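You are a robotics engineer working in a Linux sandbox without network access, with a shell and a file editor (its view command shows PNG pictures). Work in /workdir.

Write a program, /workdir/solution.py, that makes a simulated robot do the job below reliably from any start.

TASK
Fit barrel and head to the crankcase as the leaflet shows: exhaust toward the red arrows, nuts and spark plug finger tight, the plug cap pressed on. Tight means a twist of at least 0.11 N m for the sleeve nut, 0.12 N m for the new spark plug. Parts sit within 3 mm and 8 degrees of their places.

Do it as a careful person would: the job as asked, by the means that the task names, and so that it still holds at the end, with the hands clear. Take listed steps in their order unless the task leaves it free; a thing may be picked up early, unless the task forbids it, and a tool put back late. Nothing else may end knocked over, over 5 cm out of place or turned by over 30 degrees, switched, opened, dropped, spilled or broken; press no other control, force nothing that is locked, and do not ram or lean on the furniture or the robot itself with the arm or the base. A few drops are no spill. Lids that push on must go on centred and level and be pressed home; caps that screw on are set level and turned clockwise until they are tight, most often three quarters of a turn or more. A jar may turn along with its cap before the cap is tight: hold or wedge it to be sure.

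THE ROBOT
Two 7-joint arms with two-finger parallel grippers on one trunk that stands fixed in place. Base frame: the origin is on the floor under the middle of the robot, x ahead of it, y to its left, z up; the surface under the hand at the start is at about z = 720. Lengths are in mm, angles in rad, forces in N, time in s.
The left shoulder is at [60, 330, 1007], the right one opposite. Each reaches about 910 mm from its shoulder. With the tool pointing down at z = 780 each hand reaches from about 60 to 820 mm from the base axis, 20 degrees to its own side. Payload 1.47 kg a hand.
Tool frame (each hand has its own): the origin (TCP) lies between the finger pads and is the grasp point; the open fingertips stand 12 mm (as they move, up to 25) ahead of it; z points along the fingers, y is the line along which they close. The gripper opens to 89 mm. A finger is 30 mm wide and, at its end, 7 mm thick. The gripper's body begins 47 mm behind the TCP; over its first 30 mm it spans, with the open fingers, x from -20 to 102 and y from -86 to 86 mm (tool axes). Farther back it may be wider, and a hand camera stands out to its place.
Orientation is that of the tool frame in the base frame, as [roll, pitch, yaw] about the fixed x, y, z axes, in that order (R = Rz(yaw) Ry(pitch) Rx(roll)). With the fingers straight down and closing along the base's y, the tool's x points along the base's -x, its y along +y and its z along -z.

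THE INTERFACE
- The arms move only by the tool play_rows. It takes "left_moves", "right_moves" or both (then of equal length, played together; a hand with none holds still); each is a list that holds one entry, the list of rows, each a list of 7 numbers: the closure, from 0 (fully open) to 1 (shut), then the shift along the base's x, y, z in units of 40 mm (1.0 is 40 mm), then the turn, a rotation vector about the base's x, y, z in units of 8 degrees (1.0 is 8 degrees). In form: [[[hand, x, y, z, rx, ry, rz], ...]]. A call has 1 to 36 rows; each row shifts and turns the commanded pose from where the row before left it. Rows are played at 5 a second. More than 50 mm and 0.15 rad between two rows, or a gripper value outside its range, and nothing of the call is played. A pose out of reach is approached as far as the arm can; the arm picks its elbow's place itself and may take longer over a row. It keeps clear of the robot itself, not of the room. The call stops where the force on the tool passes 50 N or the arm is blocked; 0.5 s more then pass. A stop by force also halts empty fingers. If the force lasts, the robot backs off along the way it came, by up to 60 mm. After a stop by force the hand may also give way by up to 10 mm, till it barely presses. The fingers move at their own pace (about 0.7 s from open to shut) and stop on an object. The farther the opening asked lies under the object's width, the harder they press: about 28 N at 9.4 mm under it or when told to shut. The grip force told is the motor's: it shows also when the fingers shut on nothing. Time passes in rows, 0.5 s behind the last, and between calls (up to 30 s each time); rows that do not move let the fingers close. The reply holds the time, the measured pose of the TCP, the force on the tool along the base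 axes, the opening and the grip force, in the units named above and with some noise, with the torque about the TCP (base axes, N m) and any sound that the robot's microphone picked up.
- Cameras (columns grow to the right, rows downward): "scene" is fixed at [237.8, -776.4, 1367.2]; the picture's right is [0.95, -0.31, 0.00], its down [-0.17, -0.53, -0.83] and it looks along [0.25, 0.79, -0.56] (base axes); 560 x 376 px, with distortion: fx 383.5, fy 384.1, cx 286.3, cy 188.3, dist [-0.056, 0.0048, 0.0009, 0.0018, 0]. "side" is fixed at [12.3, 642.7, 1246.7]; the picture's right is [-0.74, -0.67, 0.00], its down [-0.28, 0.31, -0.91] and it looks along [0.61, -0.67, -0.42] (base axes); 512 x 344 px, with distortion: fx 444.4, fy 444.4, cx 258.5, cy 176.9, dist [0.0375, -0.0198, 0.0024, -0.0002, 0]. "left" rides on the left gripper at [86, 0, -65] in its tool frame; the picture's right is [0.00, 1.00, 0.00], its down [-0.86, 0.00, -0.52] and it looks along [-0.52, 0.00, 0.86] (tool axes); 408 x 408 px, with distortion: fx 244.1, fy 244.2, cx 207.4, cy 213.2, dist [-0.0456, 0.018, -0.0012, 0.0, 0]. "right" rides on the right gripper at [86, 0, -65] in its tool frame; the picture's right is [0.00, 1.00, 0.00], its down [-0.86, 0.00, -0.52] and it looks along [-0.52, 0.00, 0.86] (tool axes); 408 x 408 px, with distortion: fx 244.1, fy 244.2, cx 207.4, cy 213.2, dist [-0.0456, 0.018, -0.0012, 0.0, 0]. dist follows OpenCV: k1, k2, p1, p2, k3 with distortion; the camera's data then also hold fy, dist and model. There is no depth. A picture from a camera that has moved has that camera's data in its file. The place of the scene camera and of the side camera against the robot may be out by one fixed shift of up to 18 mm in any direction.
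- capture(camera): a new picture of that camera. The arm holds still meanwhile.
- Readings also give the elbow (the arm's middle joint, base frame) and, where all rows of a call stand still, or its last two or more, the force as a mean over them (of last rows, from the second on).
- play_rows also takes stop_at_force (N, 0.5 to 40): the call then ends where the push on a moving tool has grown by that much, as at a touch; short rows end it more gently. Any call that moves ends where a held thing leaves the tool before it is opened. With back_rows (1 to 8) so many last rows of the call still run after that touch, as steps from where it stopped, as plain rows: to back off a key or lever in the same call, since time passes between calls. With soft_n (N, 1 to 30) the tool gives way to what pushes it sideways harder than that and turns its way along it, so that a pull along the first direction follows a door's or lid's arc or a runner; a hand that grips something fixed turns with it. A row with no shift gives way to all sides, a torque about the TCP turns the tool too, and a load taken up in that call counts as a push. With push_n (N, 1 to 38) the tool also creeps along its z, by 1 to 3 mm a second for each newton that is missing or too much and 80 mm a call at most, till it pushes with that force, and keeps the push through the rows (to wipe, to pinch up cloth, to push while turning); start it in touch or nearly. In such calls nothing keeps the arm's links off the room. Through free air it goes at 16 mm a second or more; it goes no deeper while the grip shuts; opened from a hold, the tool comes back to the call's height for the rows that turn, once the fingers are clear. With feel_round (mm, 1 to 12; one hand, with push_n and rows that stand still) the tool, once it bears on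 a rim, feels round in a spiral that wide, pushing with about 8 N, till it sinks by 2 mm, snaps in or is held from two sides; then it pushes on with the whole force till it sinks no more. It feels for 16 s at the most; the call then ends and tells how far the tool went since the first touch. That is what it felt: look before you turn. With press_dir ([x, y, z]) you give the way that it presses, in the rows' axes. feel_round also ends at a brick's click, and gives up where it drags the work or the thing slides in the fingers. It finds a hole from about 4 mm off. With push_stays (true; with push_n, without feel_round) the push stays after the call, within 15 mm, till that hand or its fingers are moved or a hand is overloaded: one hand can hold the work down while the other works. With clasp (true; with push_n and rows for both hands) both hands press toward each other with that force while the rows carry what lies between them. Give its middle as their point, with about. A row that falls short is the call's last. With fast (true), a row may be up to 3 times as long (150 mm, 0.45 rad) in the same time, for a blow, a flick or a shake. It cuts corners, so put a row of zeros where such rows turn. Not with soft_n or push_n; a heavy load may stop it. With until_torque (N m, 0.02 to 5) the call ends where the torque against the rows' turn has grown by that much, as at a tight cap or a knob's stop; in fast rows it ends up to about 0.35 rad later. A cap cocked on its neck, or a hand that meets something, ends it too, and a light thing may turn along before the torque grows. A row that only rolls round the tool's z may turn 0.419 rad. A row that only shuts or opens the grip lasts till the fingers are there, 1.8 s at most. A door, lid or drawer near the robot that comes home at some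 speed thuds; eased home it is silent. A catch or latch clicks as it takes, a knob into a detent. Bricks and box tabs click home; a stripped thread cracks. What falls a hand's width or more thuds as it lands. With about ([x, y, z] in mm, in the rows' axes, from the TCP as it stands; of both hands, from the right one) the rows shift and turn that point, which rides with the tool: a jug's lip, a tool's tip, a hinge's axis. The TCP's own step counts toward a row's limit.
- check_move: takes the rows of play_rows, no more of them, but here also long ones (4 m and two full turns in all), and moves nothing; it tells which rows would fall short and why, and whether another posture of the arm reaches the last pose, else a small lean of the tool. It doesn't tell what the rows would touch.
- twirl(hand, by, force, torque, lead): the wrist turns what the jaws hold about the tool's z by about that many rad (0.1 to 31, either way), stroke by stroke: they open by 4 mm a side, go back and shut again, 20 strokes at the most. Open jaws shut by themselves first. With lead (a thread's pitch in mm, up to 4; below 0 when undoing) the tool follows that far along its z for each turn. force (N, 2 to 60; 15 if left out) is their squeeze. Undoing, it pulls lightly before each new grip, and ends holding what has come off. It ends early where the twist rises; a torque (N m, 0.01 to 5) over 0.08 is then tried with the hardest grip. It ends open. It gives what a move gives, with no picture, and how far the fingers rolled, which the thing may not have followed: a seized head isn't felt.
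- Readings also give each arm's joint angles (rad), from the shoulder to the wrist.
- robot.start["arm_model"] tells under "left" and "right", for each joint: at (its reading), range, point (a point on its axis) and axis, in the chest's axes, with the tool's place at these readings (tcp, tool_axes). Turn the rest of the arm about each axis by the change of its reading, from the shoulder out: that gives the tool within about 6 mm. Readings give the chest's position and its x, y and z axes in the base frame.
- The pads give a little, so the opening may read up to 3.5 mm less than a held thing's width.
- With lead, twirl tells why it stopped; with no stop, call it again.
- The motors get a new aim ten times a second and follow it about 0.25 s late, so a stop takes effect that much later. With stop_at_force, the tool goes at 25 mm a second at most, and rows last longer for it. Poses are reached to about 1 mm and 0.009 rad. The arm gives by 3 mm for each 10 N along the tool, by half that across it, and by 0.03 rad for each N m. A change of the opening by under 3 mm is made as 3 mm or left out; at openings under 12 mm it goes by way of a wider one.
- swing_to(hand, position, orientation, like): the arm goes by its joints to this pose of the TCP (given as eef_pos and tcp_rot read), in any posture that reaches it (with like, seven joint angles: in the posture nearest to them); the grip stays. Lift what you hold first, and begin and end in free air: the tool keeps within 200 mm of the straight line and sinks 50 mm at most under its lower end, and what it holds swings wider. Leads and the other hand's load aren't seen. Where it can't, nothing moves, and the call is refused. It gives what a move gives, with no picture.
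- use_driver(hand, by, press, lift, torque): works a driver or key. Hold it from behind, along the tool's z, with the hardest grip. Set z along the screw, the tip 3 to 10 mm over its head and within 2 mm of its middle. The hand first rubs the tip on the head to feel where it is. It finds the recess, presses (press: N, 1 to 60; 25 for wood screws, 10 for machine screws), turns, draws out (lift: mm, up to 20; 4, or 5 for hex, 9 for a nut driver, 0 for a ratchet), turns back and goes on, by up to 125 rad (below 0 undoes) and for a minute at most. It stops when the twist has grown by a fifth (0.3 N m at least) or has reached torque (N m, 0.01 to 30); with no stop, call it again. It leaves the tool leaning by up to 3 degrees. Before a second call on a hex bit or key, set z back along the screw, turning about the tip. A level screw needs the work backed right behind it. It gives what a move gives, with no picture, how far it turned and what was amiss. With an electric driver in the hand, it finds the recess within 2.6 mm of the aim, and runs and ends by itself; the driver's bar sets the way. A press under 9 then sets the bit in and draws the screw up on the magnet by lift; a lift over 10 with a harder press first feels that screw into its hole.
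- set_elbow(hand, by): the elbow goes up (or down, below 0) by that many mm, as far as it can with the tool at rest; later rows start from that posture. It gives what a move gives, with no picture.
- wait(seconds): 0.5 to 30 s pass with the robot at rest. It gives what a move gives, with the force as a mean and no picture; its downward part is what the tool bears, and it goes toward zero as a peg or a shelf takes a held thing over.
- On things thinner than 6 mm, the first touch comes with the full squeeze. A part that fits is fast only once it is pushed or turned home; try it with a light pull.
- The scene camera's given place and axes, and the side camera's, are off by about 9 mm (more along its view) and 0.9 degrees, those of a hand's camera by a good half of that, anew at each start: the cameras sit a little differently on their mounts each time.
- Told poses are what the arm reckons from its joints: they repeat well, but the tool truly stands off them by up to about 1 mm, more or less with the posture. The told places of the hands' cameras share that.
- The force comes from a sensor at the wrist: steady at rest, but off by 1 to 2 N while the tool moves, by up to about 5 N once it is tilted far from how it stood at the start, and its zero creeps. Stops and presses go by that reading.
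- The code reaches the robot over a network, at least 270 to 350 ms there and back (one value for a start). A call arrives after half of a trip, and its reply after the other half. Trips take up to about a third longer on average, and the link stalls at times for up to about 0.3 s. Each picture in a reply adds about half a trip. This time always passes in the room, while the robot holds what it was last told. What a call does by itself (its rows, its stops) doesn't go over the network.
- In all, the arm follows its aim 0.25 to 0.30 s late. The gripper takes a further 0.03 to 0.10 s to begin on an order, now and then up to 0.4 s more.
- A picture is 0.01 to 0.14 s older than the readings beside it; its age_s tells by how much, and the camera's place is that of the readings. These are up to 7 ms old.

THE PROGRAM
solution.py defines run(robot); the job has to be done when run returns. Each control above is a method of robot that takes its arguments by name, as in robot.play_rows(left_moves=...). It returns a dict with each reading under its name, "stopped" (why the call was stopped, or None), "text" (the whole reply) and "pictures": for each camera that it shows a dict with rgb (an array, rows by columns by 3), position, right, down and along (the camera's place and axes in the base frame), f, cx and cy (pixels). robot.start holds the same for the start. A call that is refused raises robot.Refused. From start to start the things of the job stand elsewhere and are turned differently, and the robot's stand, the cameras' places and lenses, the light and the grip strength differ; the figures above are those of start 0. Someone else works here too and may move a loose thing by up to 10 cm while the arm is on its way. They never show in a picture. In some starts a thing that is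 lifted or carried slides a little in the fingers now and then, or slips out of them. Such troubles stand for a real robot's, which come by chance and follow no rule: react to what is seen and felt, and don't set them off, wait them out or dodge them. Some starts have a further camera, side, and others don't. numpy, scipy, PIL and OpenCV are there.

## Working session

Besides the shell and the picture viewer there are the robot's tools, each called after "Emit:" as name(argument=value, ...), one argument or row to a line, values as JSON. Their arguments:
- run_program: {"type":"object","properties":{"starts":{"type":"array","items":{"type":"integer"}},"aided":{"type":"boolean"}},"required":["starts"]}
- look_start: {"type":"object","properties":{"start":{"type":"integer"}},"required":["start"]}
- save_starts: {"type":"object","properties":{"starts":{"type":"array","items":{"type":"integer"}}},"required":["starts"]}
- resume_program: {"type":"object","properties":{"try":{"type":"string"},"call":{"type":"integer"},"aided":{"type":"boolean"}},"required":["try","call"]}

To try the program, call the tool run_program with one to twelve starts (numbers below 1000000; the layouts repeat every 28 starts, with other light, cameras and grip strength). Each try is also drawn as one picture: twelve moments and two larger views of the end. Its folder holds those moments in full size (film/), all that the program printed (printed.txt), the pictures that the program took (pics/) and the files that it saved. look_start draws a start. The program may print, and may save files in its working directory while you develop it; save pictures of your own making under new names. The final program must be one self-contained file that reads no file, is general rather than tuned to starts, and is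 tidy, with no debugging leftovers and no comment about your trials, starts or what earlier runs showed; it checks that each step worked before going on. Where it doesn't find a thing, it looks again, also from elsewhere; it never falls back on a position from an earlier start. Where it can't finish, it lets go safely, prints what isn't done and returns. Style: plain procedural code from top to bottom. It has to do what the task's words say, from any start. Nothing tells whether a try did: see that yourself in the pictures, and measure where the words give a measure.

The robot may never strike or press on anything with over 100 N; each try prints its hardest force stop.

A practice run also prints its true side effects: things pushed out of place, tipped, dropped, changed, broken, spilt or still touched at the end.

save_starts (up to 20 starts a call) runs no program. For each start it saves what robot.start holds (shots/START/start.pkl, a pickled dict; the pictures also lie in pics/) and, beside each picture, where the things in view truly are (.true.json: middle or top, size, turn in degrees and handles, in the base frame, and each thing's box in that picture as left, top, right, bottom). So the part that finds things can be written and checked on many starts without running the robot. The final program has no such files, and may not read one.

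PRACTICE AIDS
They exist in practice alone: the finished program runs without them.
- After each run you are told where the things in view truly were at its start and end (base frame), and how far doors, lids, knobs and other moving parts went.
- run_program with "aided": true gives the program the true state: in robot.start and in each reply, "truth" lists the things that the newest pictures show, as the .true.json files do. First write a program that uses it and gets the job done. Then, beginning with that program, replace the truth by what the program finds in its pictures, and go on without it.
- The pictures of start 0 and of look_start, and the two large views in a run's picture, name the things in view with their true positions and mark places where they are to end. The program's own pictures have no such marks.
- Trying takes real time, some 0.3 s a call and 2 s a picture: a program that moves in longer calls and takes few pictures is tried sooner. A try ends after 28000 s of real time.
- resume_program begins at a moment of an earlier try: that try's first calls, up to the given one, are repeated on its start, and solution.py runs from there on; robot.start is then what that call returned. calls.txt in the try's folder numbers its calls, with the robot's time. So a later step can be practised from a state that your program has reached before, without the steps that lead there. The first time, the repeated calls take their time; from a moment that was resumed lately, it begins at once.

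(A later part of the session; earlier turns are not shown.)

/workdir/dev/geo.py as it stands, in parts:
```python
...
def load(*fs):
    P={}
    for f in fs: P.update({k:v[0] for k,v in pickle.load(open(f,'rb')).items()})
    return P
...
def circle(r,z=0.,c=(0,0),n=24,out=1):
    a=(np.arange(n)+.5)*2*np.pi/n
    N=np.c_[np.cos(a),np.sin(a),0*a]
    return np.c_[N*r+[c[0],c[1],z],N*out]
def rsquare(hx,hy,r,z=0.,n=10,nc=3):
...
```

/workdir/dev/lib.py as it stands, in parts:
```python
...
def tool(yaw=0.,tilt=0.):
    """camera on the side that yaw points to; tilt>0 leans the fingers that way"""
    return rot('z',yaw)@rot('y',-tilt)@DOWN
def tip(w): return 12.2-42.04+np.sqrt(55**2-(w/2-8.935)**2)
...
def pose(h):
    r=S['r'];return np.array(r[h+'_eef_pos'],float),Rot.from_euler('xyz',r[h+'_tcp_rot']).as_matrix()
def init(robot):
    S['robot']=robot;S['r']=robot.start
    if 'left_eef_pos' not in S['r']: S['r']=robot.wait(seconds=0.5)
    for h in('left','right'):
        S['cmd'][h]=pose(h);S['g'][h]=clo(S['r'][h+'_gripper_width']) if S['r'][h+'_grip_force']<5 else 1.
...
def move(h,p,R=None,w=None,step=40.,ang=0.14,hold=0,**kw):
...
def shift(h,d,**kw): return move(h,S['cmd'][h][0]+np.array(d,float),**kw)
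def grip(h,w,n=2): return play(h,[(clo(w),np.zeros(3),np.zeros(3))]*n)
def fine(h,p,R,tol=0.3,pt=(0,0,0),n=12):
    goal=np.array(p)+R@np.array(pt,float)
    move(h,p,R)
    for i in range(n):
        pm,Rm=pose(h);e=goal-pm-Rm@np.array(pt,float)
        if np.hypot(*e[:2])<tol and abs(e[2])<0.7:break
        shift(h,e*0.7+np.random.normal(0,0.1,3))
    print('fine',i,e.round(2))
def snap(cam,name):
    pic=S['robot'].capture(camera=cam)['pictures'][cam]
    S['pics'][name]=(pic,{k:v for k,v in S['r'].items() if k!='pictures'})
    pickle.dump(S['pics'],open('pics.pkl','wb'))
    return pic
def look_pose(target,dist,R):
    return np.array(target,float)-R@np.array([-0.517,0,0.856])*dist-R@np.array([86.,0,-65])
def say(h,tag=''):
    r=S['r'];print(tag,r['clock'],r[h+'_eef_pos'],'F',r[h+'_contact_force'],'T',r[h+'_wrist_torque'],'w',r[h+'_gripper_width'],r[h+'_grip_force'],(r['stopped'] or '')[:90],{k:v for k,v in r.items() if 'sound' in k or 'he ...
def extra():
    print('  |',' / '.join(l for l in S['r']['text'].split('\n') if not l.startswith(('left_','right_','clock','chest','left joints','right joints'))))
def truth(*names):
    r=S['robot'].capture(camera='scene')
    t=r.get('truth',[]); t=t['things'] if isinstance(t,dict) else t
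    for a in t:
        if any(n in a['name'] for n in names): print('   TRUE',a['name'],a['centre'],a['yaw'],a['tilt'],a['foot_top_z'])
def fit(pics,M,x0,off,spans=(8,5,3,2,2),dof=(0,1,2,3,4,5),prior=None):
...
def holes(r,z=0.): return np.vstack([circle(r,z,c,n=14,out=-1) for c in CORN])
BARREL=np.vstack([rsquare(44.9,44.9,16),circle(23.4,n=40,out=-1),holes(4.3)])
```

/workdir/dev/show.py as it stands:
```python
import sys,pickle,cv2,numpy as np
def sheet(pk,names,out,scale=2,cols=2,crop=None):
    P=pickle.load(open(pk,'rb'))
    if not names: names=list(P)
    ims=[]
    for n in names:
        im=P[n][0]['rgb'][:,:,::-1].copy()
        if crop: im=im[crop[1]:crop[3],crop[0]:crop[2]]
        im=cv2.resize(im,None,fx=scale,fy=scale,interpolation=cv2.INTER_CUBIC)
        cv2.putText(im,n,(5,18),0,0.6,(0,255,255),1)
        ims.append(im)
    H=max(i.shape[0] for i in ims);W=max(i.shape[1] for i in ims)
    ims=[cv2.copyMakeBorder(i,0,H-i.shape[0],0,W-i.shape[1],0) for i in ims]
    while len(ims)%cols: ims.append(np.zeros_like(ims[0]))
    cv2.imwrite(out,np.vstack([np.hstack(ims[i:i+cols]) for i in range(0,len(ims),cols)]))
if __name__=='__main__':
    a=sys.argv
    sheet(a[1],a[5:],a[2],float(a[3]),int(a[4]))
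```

```bash
cd /workdir; ls pics | head; python3 - <<'E'
import json,glob
for s in (0,28,56,1,29,57,3,31,59,20,1000,21,1001):
    d={}
    import os,pickle
    if not os.path.exists(f'shots/{s}'): continue
    for f in glob.glob(f'shots/{s}/pics/*.true.json'):
        for t in json.load(open(f))['things']: d[(t['name'],tuple(t['centre']))]=t
    st=pickle.load(open(f'shots/{s}/start.pkl','rb'))
    print('==',s,list(st['pictures']),st['left_eef_pos'],st['chest position'])
    print('   ',[(k[0][-6:],[int(v) for v in k[1]],int(t['yaw']),t['tilt']) for k,t in sorted(d.items()) if any(n in k[0] for n in('nut','plug','barrel','finned','crank'))])
E
```

```text
== 0 ['scene', 'right', 'left', 'side'] [370.1, 128.9, 1166.8] [-0.1, -0.1, 1006.9]
    [('nkcase', [543, -25, 835], -90, 0), ('barrel', [404, 154, 773], -66, 0), ('d head', [493, 290, 751], -90, 0), ('k plug', [646, 70, 742], 164, 90), ('ug cap', [419, 38, 742], -164, 90), ('ve nut', [389, -192, 739], -153, 90), ('ve nut', [516, -165, 739], -55, 90), ('ve nut', [528, -404, 739], 65, 90), ('ve nut', [641, -124, 739], -85, 90)]
== 28 ['scene', 'right', 'left', 'side'] [440.0, 143.5, 1064.1] [0.0, 0.1, 1007.1]
    [('nkcase', [543, -25, 835], -90, 0), ('barrel', [404, 154, 773], -66, 0), ('d head', [493, 290, 751], -90, 0), ('k plug', [646, 70, 742], 164, 90), ('ug cap', [419, 38, 742], -164, 90), ('ve nut', [389, -192, 739], -153, 90), ('ve nut', [516, -165, 739], -55, 90), ('ve nut', [528, -404, 739], 65, 90), ('ve nut', [641, -124, 739], -85, 90)]
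== 56 ['scene', 'right', 'left', 'side'] [358.5, 158.0, 1153.8] [-0.0, -0.1, 1007.2]
    [('nkcase', [543, -25, 835], -90, 0), ('barrel', [404, 154, 773], -66, 0), ('d head', [493, 290, 751], -90, 0), ('k plug', [646, 70, 742], 164, 90), ('ug cap', [419, 38, 742], -164, 90), ('ve nut', [389, -192, 739], -153, 90), ('ve nut', [516, -165, 739], -55, 90), ('ve nut', [528, -404, 739], 65, 90), ('ve nut', [641, -124, 739], -85, 90)]
== 1 ['scene', 'right', 'left', 'side'] [377.1, 483.7, 1140.2] [-0.1, -0.0, 1006.9]
    [('barrel', [311, 635, 773], 177, 0), ('d head', [243, 342, 751], 12, 0), ('k plug', [536, 71, 735], -8, 74), ('ug cap', [297, 6, 742], 74, 90), ('ve nut', [246, 9, 739], 25, 90), ('ve nut', [386, -9, 739], 12, 90), ('ve nut', [433, 169, 739], -2, 90), ('ve nut', [546, 304, 737], 2, 180)]
== 29 ['scene', 'right', 'left', 'side'] [373.2, 427.1, 1105.6] [0.1, 0.0, 1007.0]
    [('barrel', [311, 635, 773], 177, 0), ('d head', [243, 342, 751], 12, 0), ('k plug', [536, 71, 735], -8, 74), ('ug cap', [297, 6, 742], 74, 90), ('ve nut', [246, 9, 739], 25, 90), ('ve nut', [386, -9, 739], 12, 90), ('ve nut', [433, 169, 739], -2, 90), ('ve nut', [546, 304, 737], 2, 180)]
== 57 ['scene', 'right', 'left', 'side'] [357.6, 399.2, 1161.3] [0.0, -0.0, 1007.2]
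    [('nkcase', [393, 325, 835], -90, 0), ('barrel', [311, 635, 773], 177, 0), ('d head', [243, 342, 751], 12, 0), ('k plug', [536, 71, 735], -8, 74), ('ug cap', [297, 6, 742], 74, 90), ('ve nut', [246, 9, 739], 25, 90), ('ve nut', [386, -9, 739], 12, 90), ('ve nut', [433, 169, 739], -2, 90), ('ve nut', [546, 304, 737], 2, 180)]
== 3 ['scene', 'right', 'left', 'side'] [433.0, 162.2, 1060.3] [0.0, 0.1, 1007.0]
    [('nkcase', [693, -25, 835], -90, 0), ('barrel', [626, 155, 773], -90, 0), ('d head', [659, 329, 751], 90, 0), ('k plug', [556, 8, 742], -123, 90), ('ug cap', [634, -156, 742], -61, 90), ('ve nut', [562, -235, 739], -6, 90), ('ve nut', [654, -340, 739], -132, 90), ('ve nut', [747, -404, 739], -53, 90), ('ve nut', [857, -29, 727], 7, 90)]
== 31 ['scene', 'right', 'left', 'side'] [356.5, 161.7, 1121.7] [0.1, -0.1, 1007.0]
    [('barrel', [626, 155, 773], -90, 0), ('d head', [659, 329, 751], 90, 0), ('k plug', [556, 8, 742], -123, 90), ('ug cap', [634, -156, 742], -61, 90), ('ve nut', [562, -235, 739], -6, 90), ('ve nut', [654, -340, 739], -132, 90), ('ve nut', [747, -404, 739], -53, 90), ('ve nut', [857, -29, 727], 7, 90)]
== 59 ['scene', 'right', 'left', 'side'] [376.1, 108.5, 1119.5] [-0.0, -0.0, 1007.1]
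    [('barrel', [626, 155, 773], -90, 0), ('d head', [659, 329, 751], 90, 0), ('k plug', [556, 8, 742], -123, 90), ('ug cap', [634, -156, 742], -61, 90), ('ve nut', [562, -235, 739], -6, 90), ('ve nut', [654, -340, 739], -132, 90), ('ve nut', [747, -404, 739], -53, 90), ('ve nut', [857, -29, 727], 7, 90)]
== 20 ['scene', 'right', 'left', 'side'] [379.3, 98.4, 1093.3] [0.0, 0.1, 1007.1]
    [('nkcase', [643, -75, 835], -90, 0), ('barrel', [576, 105, 773], -90, 0), ('d head', [511, 246, 751], -143, 0), ('k plug', [521, -305, 742], -6, 90), ('ug cap', [614, -343, 742], -28, 90), ('ve nut', [485, -230, 739], -63, 90), ('ve nut', [584, -377, 739], 179, 90), ('ve nut', [685, -462, 739], -113, 90), ('ve nut', [748, -165, 739], 79, 90)]
== 1000 ['scene', 'right', 'left', 'side'] [374.8, 112.8, 1130.8] [-0.2, 0.1, 1007.0]
    [('nkcase', [643, -75, 835], -90, 0), ('barrel', [576, 105, 773], -90, 0), ('d head', [511, 246, 751], -143, 0), ('k plug', [521, -305, 742], -6, 90), ('ug cap', [614, -343, 742], -28, 90), ('ve nut', [485, -230, 739], -63, 90), ('ve nut', [584, -377, 739], 179, 90), ('ve nut', [685, -462, 739], -113, 90), ('ve nut', [748, -165, 739], 79, 90)]
== 21 ['scene', 'right', 'left', 'side'] [391.2, 247.6, 1060.9] [0.0, 0.0, 1006.9]
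    [('nkcase', [493, 25, 835], -90, 0), ('barrel', [426, 205, 773], -90, 0), ('d head', [383, 395, 751], 1, 0), ('k plug', [364, 107, 742], 171, 90), ('ug cap', [334, 53, 742], -40, 90), ('ve nut', [363, -307, 739], 133, 90), ('ve nut', [363, -119, 739], 1, 90), ('ve nut', [591, -351, 739], 110, 90), ('ve nut', [635, -43, 736], -2, 126)]
== 1001 ['scene', 'right', 'left', 'side'] [345.7, 184.3, 1123.7] [0.2, -0.2, 1007.2]
    [('nkcase', [493, 25, 835], -90, 0), ('barrel', [426, 205, 773], -90, 0), ('d head', [383, 395, 751], 1, 0), ('k plug', [364, 107, 742], 171, 90), ('ug cap', [334, 53, 742], -40, 90), ('ve nut', [363, -307, 739], 133, 90), ('ve nut', [363, -119, 739], 1, 90), ('ve nut', [591, -351, 739], 110, 90), ('ve nut', [635, -43, 736], -2, 126)]
```

```bash
cd /workdir; python3 - <<'E'
import pickle,glob
for f in sorted(glob.glob('runs/*/pics.pkl')):
    print(f,list(pickle.load(open(f,'rb'))))
E
cat runs/008_start0/solution.py
```

```text
runs/004_start0/pics.pkl ['bar_top', 'bar_top2', 'head_top', 'head_top2', 'hg', 'bg', 'cc', 'cc2', 'nut', 'wash']
runs/005_start0/pics.pkl ['grip_side', 'grip_open', 'grip_0.1', 'self_0.1', 'grip_0.5', 'self_0.5', 'grip_0.8', 'self_0.8', 'grip_1', 'self_1', 'cc_side_hi', 'cc_side_lo', 'cc_side_45', 'nut_a', 'nut_b', 'head_side', 'leaf1', 'leaf2', 'leaf3', 'bar_side']
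runs/006_start0/pics.pkl ['g90', 'g90t', 'g180', 'g180t', 'g180u', 'g270t', 'g270', 'g180b', 'cc_a', 'cc_b', 'cc_c', 'cc_d', 'rep0', 'rep1', 'rep2']
runs/008_start0/pics.pkl ['g_hold', 'g_hover', 'g_hover_r', 'g_in', 'g_in_r', 'g_down', 'g_down_r', 'g_open', 'g_open_r', 'b_look', 'b_grip', 'b_lift', 'b_hover', 'b_hover_r', 'b_down', 'b_down_r']
runs/009_start0/pics.pkl ['look1', 'grip1', 'lift1', 'lift1b', 'look2', 'grip2', 'lift2', 'lift2b', 'look3', 'grip3', 'lift3', 'lift3b', 'look4', 'grip4', 'lift4', 'lift4b', 'look5', 'grip5', 'lift5', 'lift5b', 'look6', 'grip6', 'lift6', 'lift6b', 'look7', 'grip7', 'lift7', 'lift7b', 'look8', 'look9', 'look10', 'look11']
import sys; sys.path.insert(0,'/workdir/dev')
from lib import *
def run(robot):
    init(robot)
    off=np.load('/workdir/dev/off0_left.npy')
    h='left'
    move('right',[400,-250,1050],tool(270,0))
    R=tool(60,80); move('right',[420,-250,1000],tool(0,30)); move('right',look_pose([543,-25,920],230,R),R); say('right')
    move(h,[500,250,1000],tool(270,0))
    R=tool(0,15)
    G=np.array([613.0,161.1,744.5]); C=np.array([543,-23.7,0])
    gp=np.array([0,0,tip(80)-6])
    move(h,G-R@gp+[0,0,100],R)
    fine(h,G-R@gp+[0,0,20],R)
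    fine(h,G-R@gp,R)
    p,Rm=pose(h); inh=Rm.T@(G-p)
    grip(h,74);say(h,'grip')
    shift(h,[0,0,20],step=10);say(h,'lift');snap(h,'g_hold');truth('base')
    move(h,G-R@gp+[0,0,220],R)
    fine(h,C+[0,0,943]-R@inh,R,pt=inh);say(h,'hover')
    snap(h,'g_hover');snap('right','g_hover_r');truth('base','crank')
    shift(h,[0,0,-15],step=1,stop_at_force=3);say(h,'in');extra()
    snap(h,'g_in');snap('right','g_in_r')
    if not S['r']['stopped']:
        shift(h,[0,0,-50],step=3,stop_at_force=4);say(h,'down');extra()
    snap(h,'g_down');snap('right','g_down_r');truth('base','crank')
    grip(h,88.8,4);say(h,'open');extra()
    snap(h,'g_open');snap('right','g_open_r');truth('base','crank')
    shift(h,[0,0,100],step=15);say(h)
    B=np.array([415.2,160.3,815])
    R=tool(24,10)
    move(h,look_pose(B,160,R)+[0,0,100],R)
    move(h,look_pose(B,160,R),R)
    x,m,f=fit([snap(h,'b_look')],BARREL,[*B,0,0,np.radians(24)],off,dof=(0,1,2,5));print(x,m,f)
    Rb=Rot.from_rotvec(x[3:]).as_matrix();R=Rb@tool(0,10)
    W=x[:3]+Rb@[0,30.5,0]
    gp=np.array([0,0,tip(28)-24])
    move(h,W-R@gp+[0,0,40],R,w=48)
    move(h,W-R@gp,R,step=5,stop_at_force=5);say(h,'in bore')
    grip(h,0,4);say(h,'grip');snap(h,'b_grip')
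    shift(h,[0,0,20],step=4,hold=3);say(h,'lift');extra()
    x[2]+=20
    x,m,f=fit([snap(h,'b_lift')],BARREL,x,off);print(x[:3],np.degrees(x[3:]),m,f);truth('barrel')
    p,Rm=pose(h);inh=Rm.T@(x[:3]-p);Rin=Rm.T@Rot.from_rotvec(x[3:]).as_matrix()
    shift(h,[0,0,200],step=20)
    R=Rin.T
    move(h,C+[0,0,938+83+6]-R@inh,R,step=15);say(h,'hover')
    x,m,f=fit([snap(h,'b_hover')],BARREL,[*(C+[0,0,938+83+6]),0,0,0],off);print(x[:3],np.degrees(x[3:]),m,f);truth('barrel')
    p,Rm=pose(h);inh=Rm.T@(x[:3]-p);Rin=Rm.T@Rot.from_rotvec(x[3:]).as_matrix();R=Rin.T
    fine(h,C+[0,0,938+83+3]-R@inh,R,pt=inh);snap('right','b_hover_r')
    for i in range(12):
        shift(h,[0,0,-10],step=2,stop_at_force=8);say(h,'down')
        if S['r']['stopped']:break
    snap(h,'b_down');snap('right','b_down_r');truth('barrel','base','crank')
```

```bash
cd /workdir; python3 dev/show.py runs/005_start0/pics.pkl /tmp/a.png 2 2 leaf1 leaf2 leaf3 nut_a; python3 dev/show.py runs/005_start0/pics.pkl /tmp/b.png 1.5 3 grip_side grip_open self_0.1 self_0.8 self_1 nut_b
```

```text
(no output)
```

View /tmp/a.png

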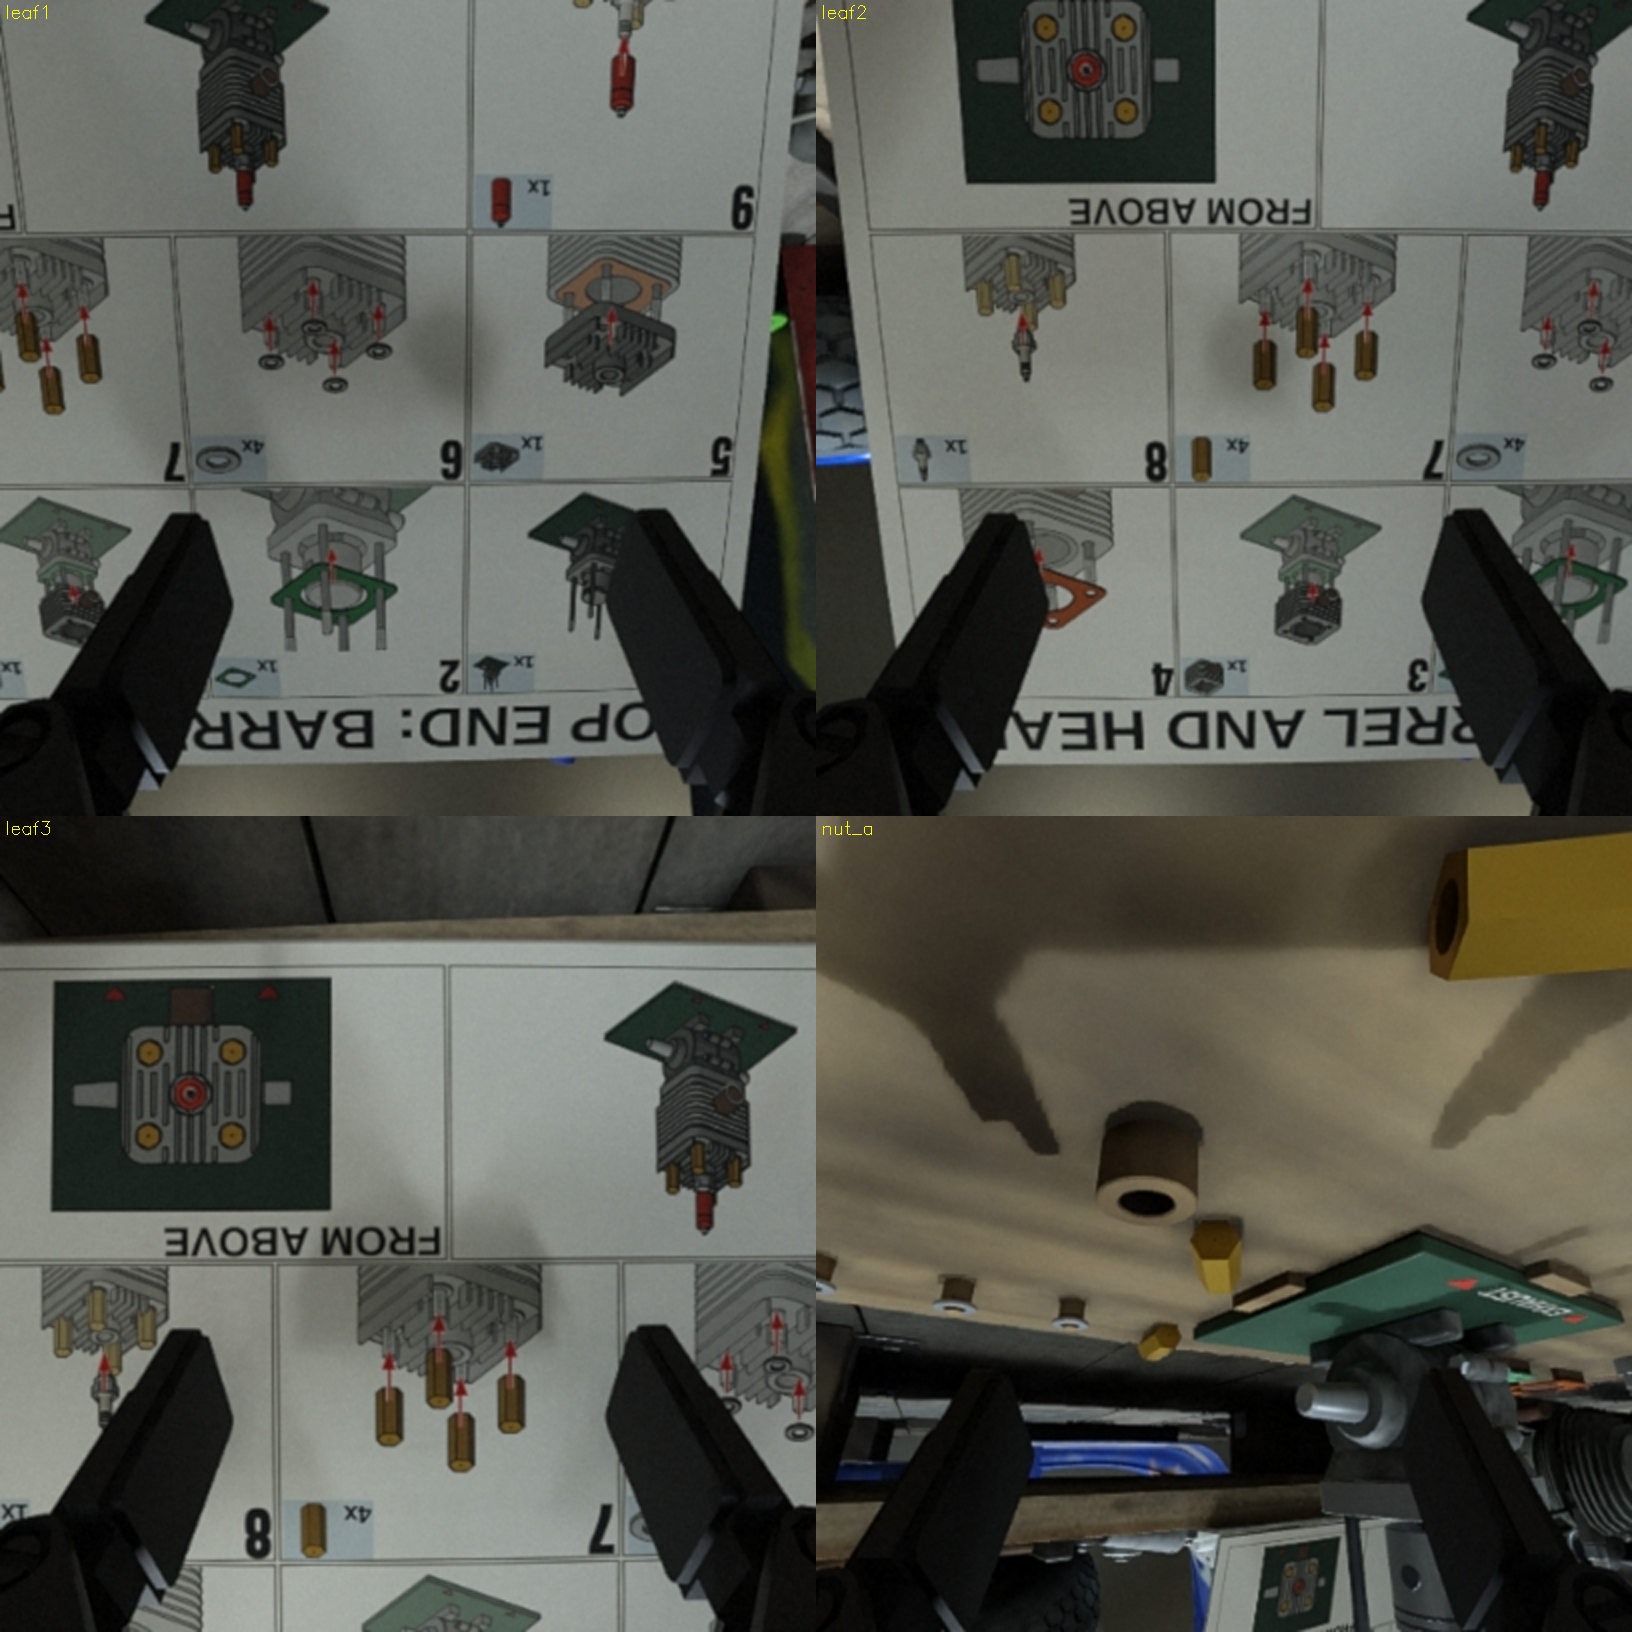

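View /tmp/b.png

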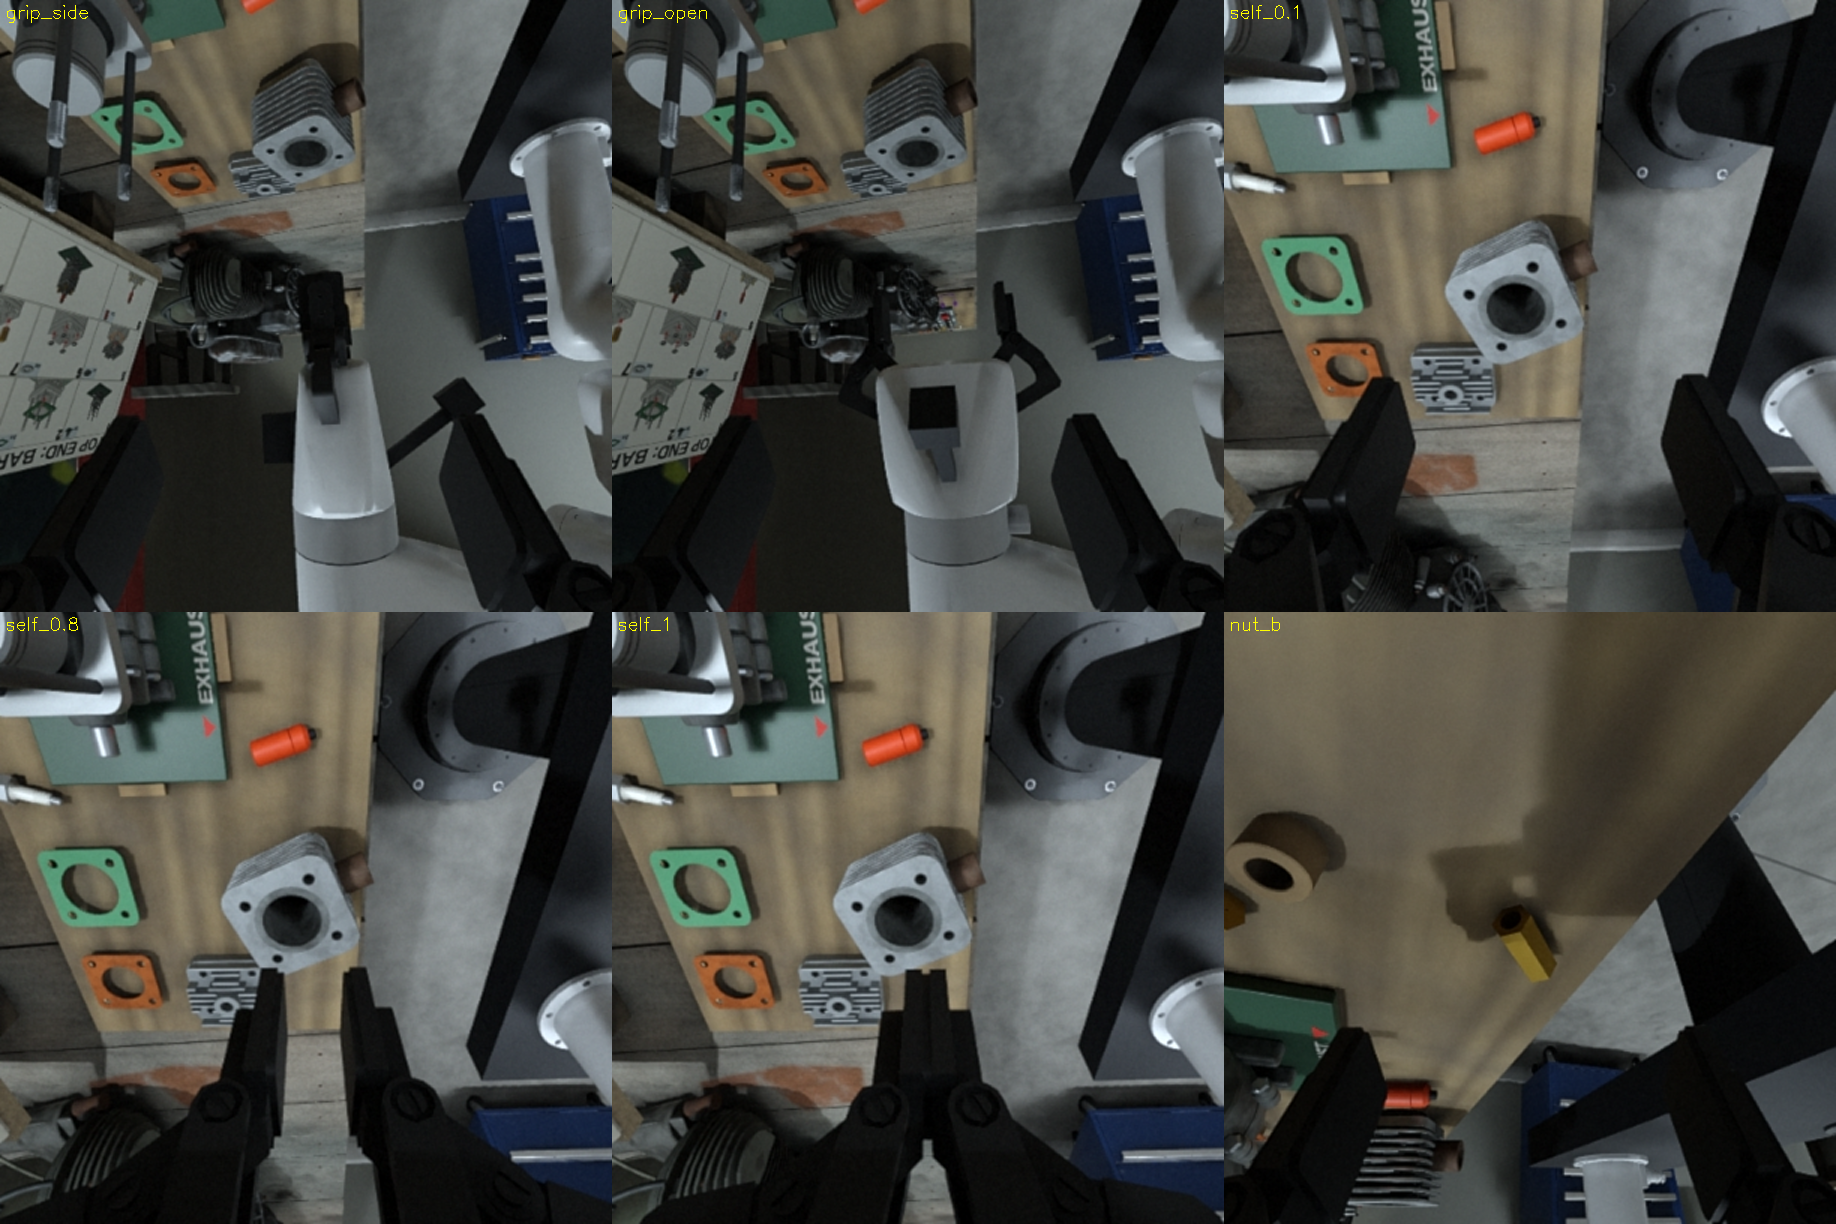

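```bash
cd /workdir; cat > solution.py <<'E'
import sys; sys.path.insert(0,'/workdir/dev')
from lib import *
def run(robot):
    init(robot)
    off=np.load('/workdir/dev/off0_left.npy')
    h='left'
    shift(h,[0,0,-12],step=1,stop_at_force=10);say(h,'seat');extra()
    truth('barrel','base','crank')
    x,m,f=fit([snap(h,'b_seat')],BARREL,[543,-23.7,900,0,0,0],off);print(x[:3],np.degrees(x[3:]),m,f)
    grip(h,40,3);say(h,'open');extra();shift(h,[0,0,70],step=10);say(h)
    truth('barrel','base','crank')
    R=tool(0,15)
    move(h,look_pose([543,-23.7,900],170,R),R,w=88.8)
    x,m,f=fit([snap(h,'b_done')],BARREL,[543,-23.7,900,0,0,0],off);print(x[:3],np.degrees(x[3:]),m,f)
    snap('right','b_done_r')
    G=np.array([613.0,276.1,744.5]); C=np.array([543,-23.7,0])
    gp=np.array([0,0,tip(76)-6])
    move(h,G-R@gp+[0,0,250],R)
    move(h,G-R@gp+[0,0,100],R)
    HG=np.vstack([rsquare(38,38,11),circle(23.8,n=40,out=-1),holes(4.3)])
    snap(h,'hg_look')
    fine(h,G-R@gp+[0,0,20],R,tol=.5)
    fine(h,G-R@gp,R,tol=.5)
    p,Rm=pose(h); inh=Rm.T@(G-p)
    grip(h,70);say(h,'grip')
    shift(h,[0,0,20],step=10);say(h,'lift');snap(h,'g_hold');truth('head gasket')
    move(h,G-R@gp+[0,0,220],R)
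    fine(h,C+[0,0,943]-R@inh,R,pt=inh,tol=.5);say(h,'hover')
    snap(h,'g_hover');truth('head gasket')
    shift(h,[0,0,-45],step=2,stop_at_force=3);say(h,'in');extra()
    snap(h,'g_in');snap('right','g_in_r');truth('head gasket')
    grip(h,88.8,4);say(h,'open');extra()
    shift(h,[0,0,100],step=15);say(h);truth('head gasket')
    snap(h,'g_done')
    H=np.array([492.9,291.1,732.])
    R=tool(0,0)
    move(h,H+[0,0,280],R)
    move(h,look_pose(H+[0,0,27],160,R),R);snap(h,'h_look')
    gp=np.array([0,0,tip(83)])
    T=H+[0,0,6]
    fine(h,T-R@gp+[0,0,40],R,tol=.5)
    move(h,T-R@gp,R,step=4,stop_at_force=5);say(h,'down')
    grip(h,70,4);say(h,'grip');p,Rm=pose(h); inh=Rm.T@(H-p);snap(h,'h_grip')
    shift(h,[0,0,30],step=6,hold=3);say(h,'lift');snap(h,'h_lift');truth('finned')
    shift(h,[0,0,220],step=25)
    fine(h,C+[0,0,943]-R@inh,R,pt=inh,tol=.5);say(h,'hover');truth('finned')
    snap(h,'h_hover');snap('right','h_hover_r')
    shift(h,[0,0,-48],step=1.5,stop_at_force=8);say(h,'in');extra();truth('finned')
    snap(h,'h_in');snap('right','h_in_r')
    grip(h,88.8,4);say(h,'open');extra()
    shift(h,[0,0,100],step=15);say(h);truth('finned','gasket','barrel','crank')
    snap(h,'h_done');snap('right','h_done_r')
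E
```

```text
(no output)
```

Emit:
resume_program(
  try="008_start0",
  call=90,
  aided=true,
)

```text
start 0: the program ran to its end; ended at 212 s after 72 calls; force stops 0; side effects: none; picture: runs/011_start0/film.png
truly, at the start (base frame, mm): base gasket middle [613.0, 160.0, 745.0], turned -90.0 degrees; cylinder barrel middle [404.0, 154.0, 773.0], turned -66.0 degrees; head gasket middle [613.0, 275.0, 745.0], turned -90.0 degrees; finned head middle [493.0, 290.0, 751.0], turned -90.0 degrees; washer middle [613.0, -185.0, 743.0], turned -90.0 degrees; washer middle [613.0, -235.0, 743.0], turned -90.0 degrees; washer middle [613.0, -285.0, 743.0], turned -90.0 degrees; washer middle [613.0, -335.0, 743.0], turned -90.0 degrees; sleeve nut middle [389.0, -192.0, 739.0], turned -153.0 degrees; sleeve nut middle [516.0, -165.0, 739.0], turned -55.0 degrees; sleeve nut middle [528.0, -404.0, 739.0], turned 65.0 degrees; sleeve nut middle [641.0, -124.0, 739.0], turned -85.0 degrees; new spark plug middle [646.0, 70.0, 742.0], turned 164.0 degrees; plug cap middle [419.0, 38.0, 742.0], turned -164.0 degrees; crankcase middle [543.0, -25.0, 835.0], turned -90.0 degrees
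truly, at the end (base frame, mm): base gasket middle [543.0, -25.0, 829.0], turned -90.0 degrees; cylinder barrel middle [531.0, -25.0, 860.0], turned -90.0 degrees; head gasket middle [544.0, -25.0, 902.0], turned -90.0 degrees; finned head middle [544.0, -25.0, 922.0], turned -90.0 degrees; washer middle [613.0, -185.0, 743.0], turned -90.0 degrees; washer middle [613.0, -235.0, 743.0], turned -90.0 degrees; washer middle [613.0, -285.0, 743.0], turned -90.0 degrees; washer middle [613.0, -335.0, 743.0], turned -90.0 degrees; sleeve nut middle [389.0, -192.0, 739.0], turned -135.0 degrees; sleeve nut middle [516.0, -165.0, 739.0], turned -49.0 degrees; sleeve nut middle [528.0, -404.0, 739.0], turned 52.0 degrees; sleeve nut middle [641.0, -124.0, 739.0], turned -72.0 degrees; new spark plug middle [646.0, 70.0, 742.0], turned 165.0 degrees; plug cap middle [419.0, 40.0, 742.0], turned 107.0 degrees; crankcase middle [543.0, -25.0, 835.0], turned -90.0 degrees; engine board middle [513.0, -25.0, 734.0], turned -90.0 degrees
 F [0.0, -0.1, -0.8] T [0.01, 0.0, -0.01] w 76.0 16.8  {}
   TRUE head gasket [613.0, 276.0, 765.0] -90.0 0 [764.0, 766.0]
fine 4 [-0.29  0.22 -0.3 ]
hover 153.6 [540.7, -23.8, 953.5] F [0.0, 0.2, -0.7] T [-0.01, 0.0, -0.01] w 76.0 16.8  {}
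   TRUE head gasket [543.0, -25.0, 944.0] -90.0 0 [943.0, 945.0]
in 158.9 [540.9, -23.9, 921.8] F [0.1, 0.1, 0.1] T [-0.01, 0.01, 0.0] w 76.0 16.6 stopped in row 18 (left hand): the force on the tool changed by as much as was asked; the  {}
  | stopped in row 18 (left hand): the force on the tool changed by as much as was asked; the commanded pose now lies on the row's line, as far along as the tool got
   TRUE head gasket [544.0, -25.0, 912.0] -90.0 0 [911.0, 913.0]
open 162.1 [540.9, -24.0, 921.8] F [0.1, 0.1, 0.1] T [0.0, 0.02, -0.01] w 88.8 0.2  {}
  | 
 164.3 [540.9, -23.6, 1022.4] F [0.1, 0.0, -0.5] T [0.01, 0.0, -0.01] w 88.8 0.0  {}
   TRUE head gasket [543.0, -25.0, 902.0] -91.0 0 [901.0, 903.0]
fine 9 [-0.3   0.1  -0.42]
down 183.3 [493.3, 291.4, 758.0] F [0.0, 0.2, 0.7] T [-0.05, 0.05, -0.01] w 88.8 0.1 stopped in row 10 (left hand): the force on the tool changed by as much as was asked; the  {}
grip 185.2 [493.7, 291.3, 760.1] F [-0.4, -0.8, 5.5] T [0.27, 0.24, 0.06] w 85.1 27.6  {}
lift 188.1 [492.9, 291.3, 787.9] F [0.0, 0.3, -2.9] T [-0.04, 0.02, -0.01] w 85.1 28.3  {}
   TRUE finned head [492.0, 291.0, 779.0] -90.0 0 [760.0, 798.0]
fine 2 [-0.13  0.28  0.59]
hover 196.3 [544.1, -23.7, 970.5] F [-0.1, 0.2, -2.9] T [-0.02, 0.0, 0.0] w 85.1 28.6  {}
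   TRUE finned head [543.0, -24.0, 962.0] -90.0 0 [942.0, 981.0]
in 204.8 [544.3, -23.9, 930.8] F [-0.1, 0.0, -1.9] T [0.02, -0.07, 0.02] w 85.1 28.0 stopped in row 32 (left hand): the force on the tool changed by as much as was asked; the  {}
  | stopped in row 32 (left hand): the force on the tool changed by as much as was asked; the commanded pose now lies on the row's line, as far along as the tool got
   TRUE finned head [544.0, -25.0, 922.0] -90.0 0 [903.0, 941.0]
open 208.2 [544.3, -23.8, 930.7] F [0.0, 0.3, 0.0] T [-0.04, 0.0, 0.0] w 88.8 0.1  {}
  | 
 210.5 [544.5, -23.3, 1030.2] F [0.2, 0.1, -0.6] T [0.0, 0.03, 0.0] w 88.8 0.1  {}
   TRUE base gasket [543.0, -25.0, 829.0] -90.0 0 [828.0, 829.0]
   TRUE cylinder barrel [531.0, -25.0, 860.0] -90.0 0 [818.0, 901.0]
   TRUE head gasket [544.0, -25.0, 902.0] -90.0 0 [901.0, 903.0]
   TRUE finned head [544.0, -25.0, 922.0] -90.0 0 [903.0, 941.0]
   TRUE crankcase [543.0, -25.0, 835.0] -90.0 0 [732.0, 938.0]
```

```bash
cd /workdir; head -30 runs/011_start0/printed.txt; tail -3 runs/011_start0/calls.txt; python3 dev/show.py runs/011_start0/pics.pkl /tmp/a.png 1.4 3 b_done g_in h_look h_grip h_hover h_hover_r h_in h_done h_done_r
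```

```text
seat 123.7 [545.2, 8.3, 904.6] F [0.7, -1.0, -4.2] T [0.16, 0.02, -0.01] w 27.2 27.5 stopped in row 9 (left hand): the force on the tool changed by as much as was asked; the c {}
  | stopped in row 9 (left hand): the force on the tool changed by as much as was asked; the commanded pose now lies on the row's line, as far along as the tool got
   TRUE base gasket [543.0, -25.0, 829.0] -90.0 0 [828.0, 829.0]
   TRUE cylinder barrel [531.0, -25.0, 860.0] -90.0 0 [818.0, 902.0]
   TRUE crankcase [543.0, -25.0, 835.0] -90.0 0 [732.0, 938.0]
[543.26500419 -23.65548532 901.0948802 ] [-0.42724806  0.14574635  0.56127738] 0.21668188072505107 0.4391891891891892
open 126.2 [545.1, 8.4, 904.6] F [-0.2, 0.6, 0.0] T [-0.08, -0.02, -0.01] w 40.0 0.1  {}
  | 
 128.4 [544.8, 9.0, 974.5] F [-0.1, 0.1, -0.2] T [0.0, 0.01, -0.01] w 40.0 0.1  {}
   TRUE base gasket [543.0, -25.0, 829.0] -90.0 0 [828.0, 829.0]
   TRUE cylinder barrel [531.0, -25.0, 860.0] -90.0 0 [818.0, 901.0]
   TRUE crankcase [543.0, -25.0, 835.0] -90.0 0 [732.0, 938.0]
[543.48493605 -23.60074174 900.48867248] [0.03272701 0.26864727 0.38341431] 0.12472163871441524 0.7837837837837838
fine 3 [-0.01 -0.4  -0.42]
fine 0 [-0.21 -0.1   0.28]
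grip 143.1 [609.9, 275.9, 754.5] F [0.3, -0.1, -0.1] T [0.01, 0.02, 0.0] w 76.0 17.0  {}
lift 144.4 [610.0, 276.7, 774.8] F [0.0, -0.1, -0.8] T [0.01, 0.0, -0.01] w 76.0 16.8  {}
   TRUE head gasket [613.0, 276.0, 765.0] -90.0 0 [764.0, 766.0]
fine 4 [-0.29  0.22 -0.3 ]
hover 153.6 [540.7, -23.8, 953.5] F [0.0, 0.2, -0.7] T [-0.01, 0.0, -0.01] w 76.0 16.8  {}
   TRUE head gasket [543.0, -25.0, 944.0] -90.0 0 [943.0, 945.0]
in 158.9 [540.9, -23.9, 921.8] F [0.1, 0.1, 0.1] T [-0.01, 0.01, 0.0] w 76.0 16.6 stopped in row 18 (left hand): the force on the tool changed by as much as was asked; the  {}
  | stopped in row 18 (left hand): the force on the tool changed by as much as was asked; the commanded pose now lies on the row's line, as far along as the tool got
   TRUE head gasket [544.0, -25.0, 912.0] -90.0 0 [911.0, 913.0]
open 162.1 [540.9, -24.0, 921.8] F [0.1, 0.1, 0.1] T [0.0, 0.02, -0.01] w 88.8 0.2  {}
  | 
 164.3 [540.9, -23.6, 1022.4] F [0.1, 0.0, -0.5] T [0.01, 0.0, -0.01] w 88.8 0.0  {}
   TRUE head gasket [543.0, -25.0, 902.0] -91.0 0 [901.0, 903.0]
fine 9 [-0.3   0.1  -0.42]
down 183.3 [493.3, 291.4, 758.0] F [0.0, 0.2, 0.7] T [-0.05, 0.05, -0.01] w 88.8 0.1 stopped in row 10 (left hand): the force on the tool changed by as much as was asked; the  {}
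160 210.8 s capture
161 211.2 s capture
162 211.7 s capture
```

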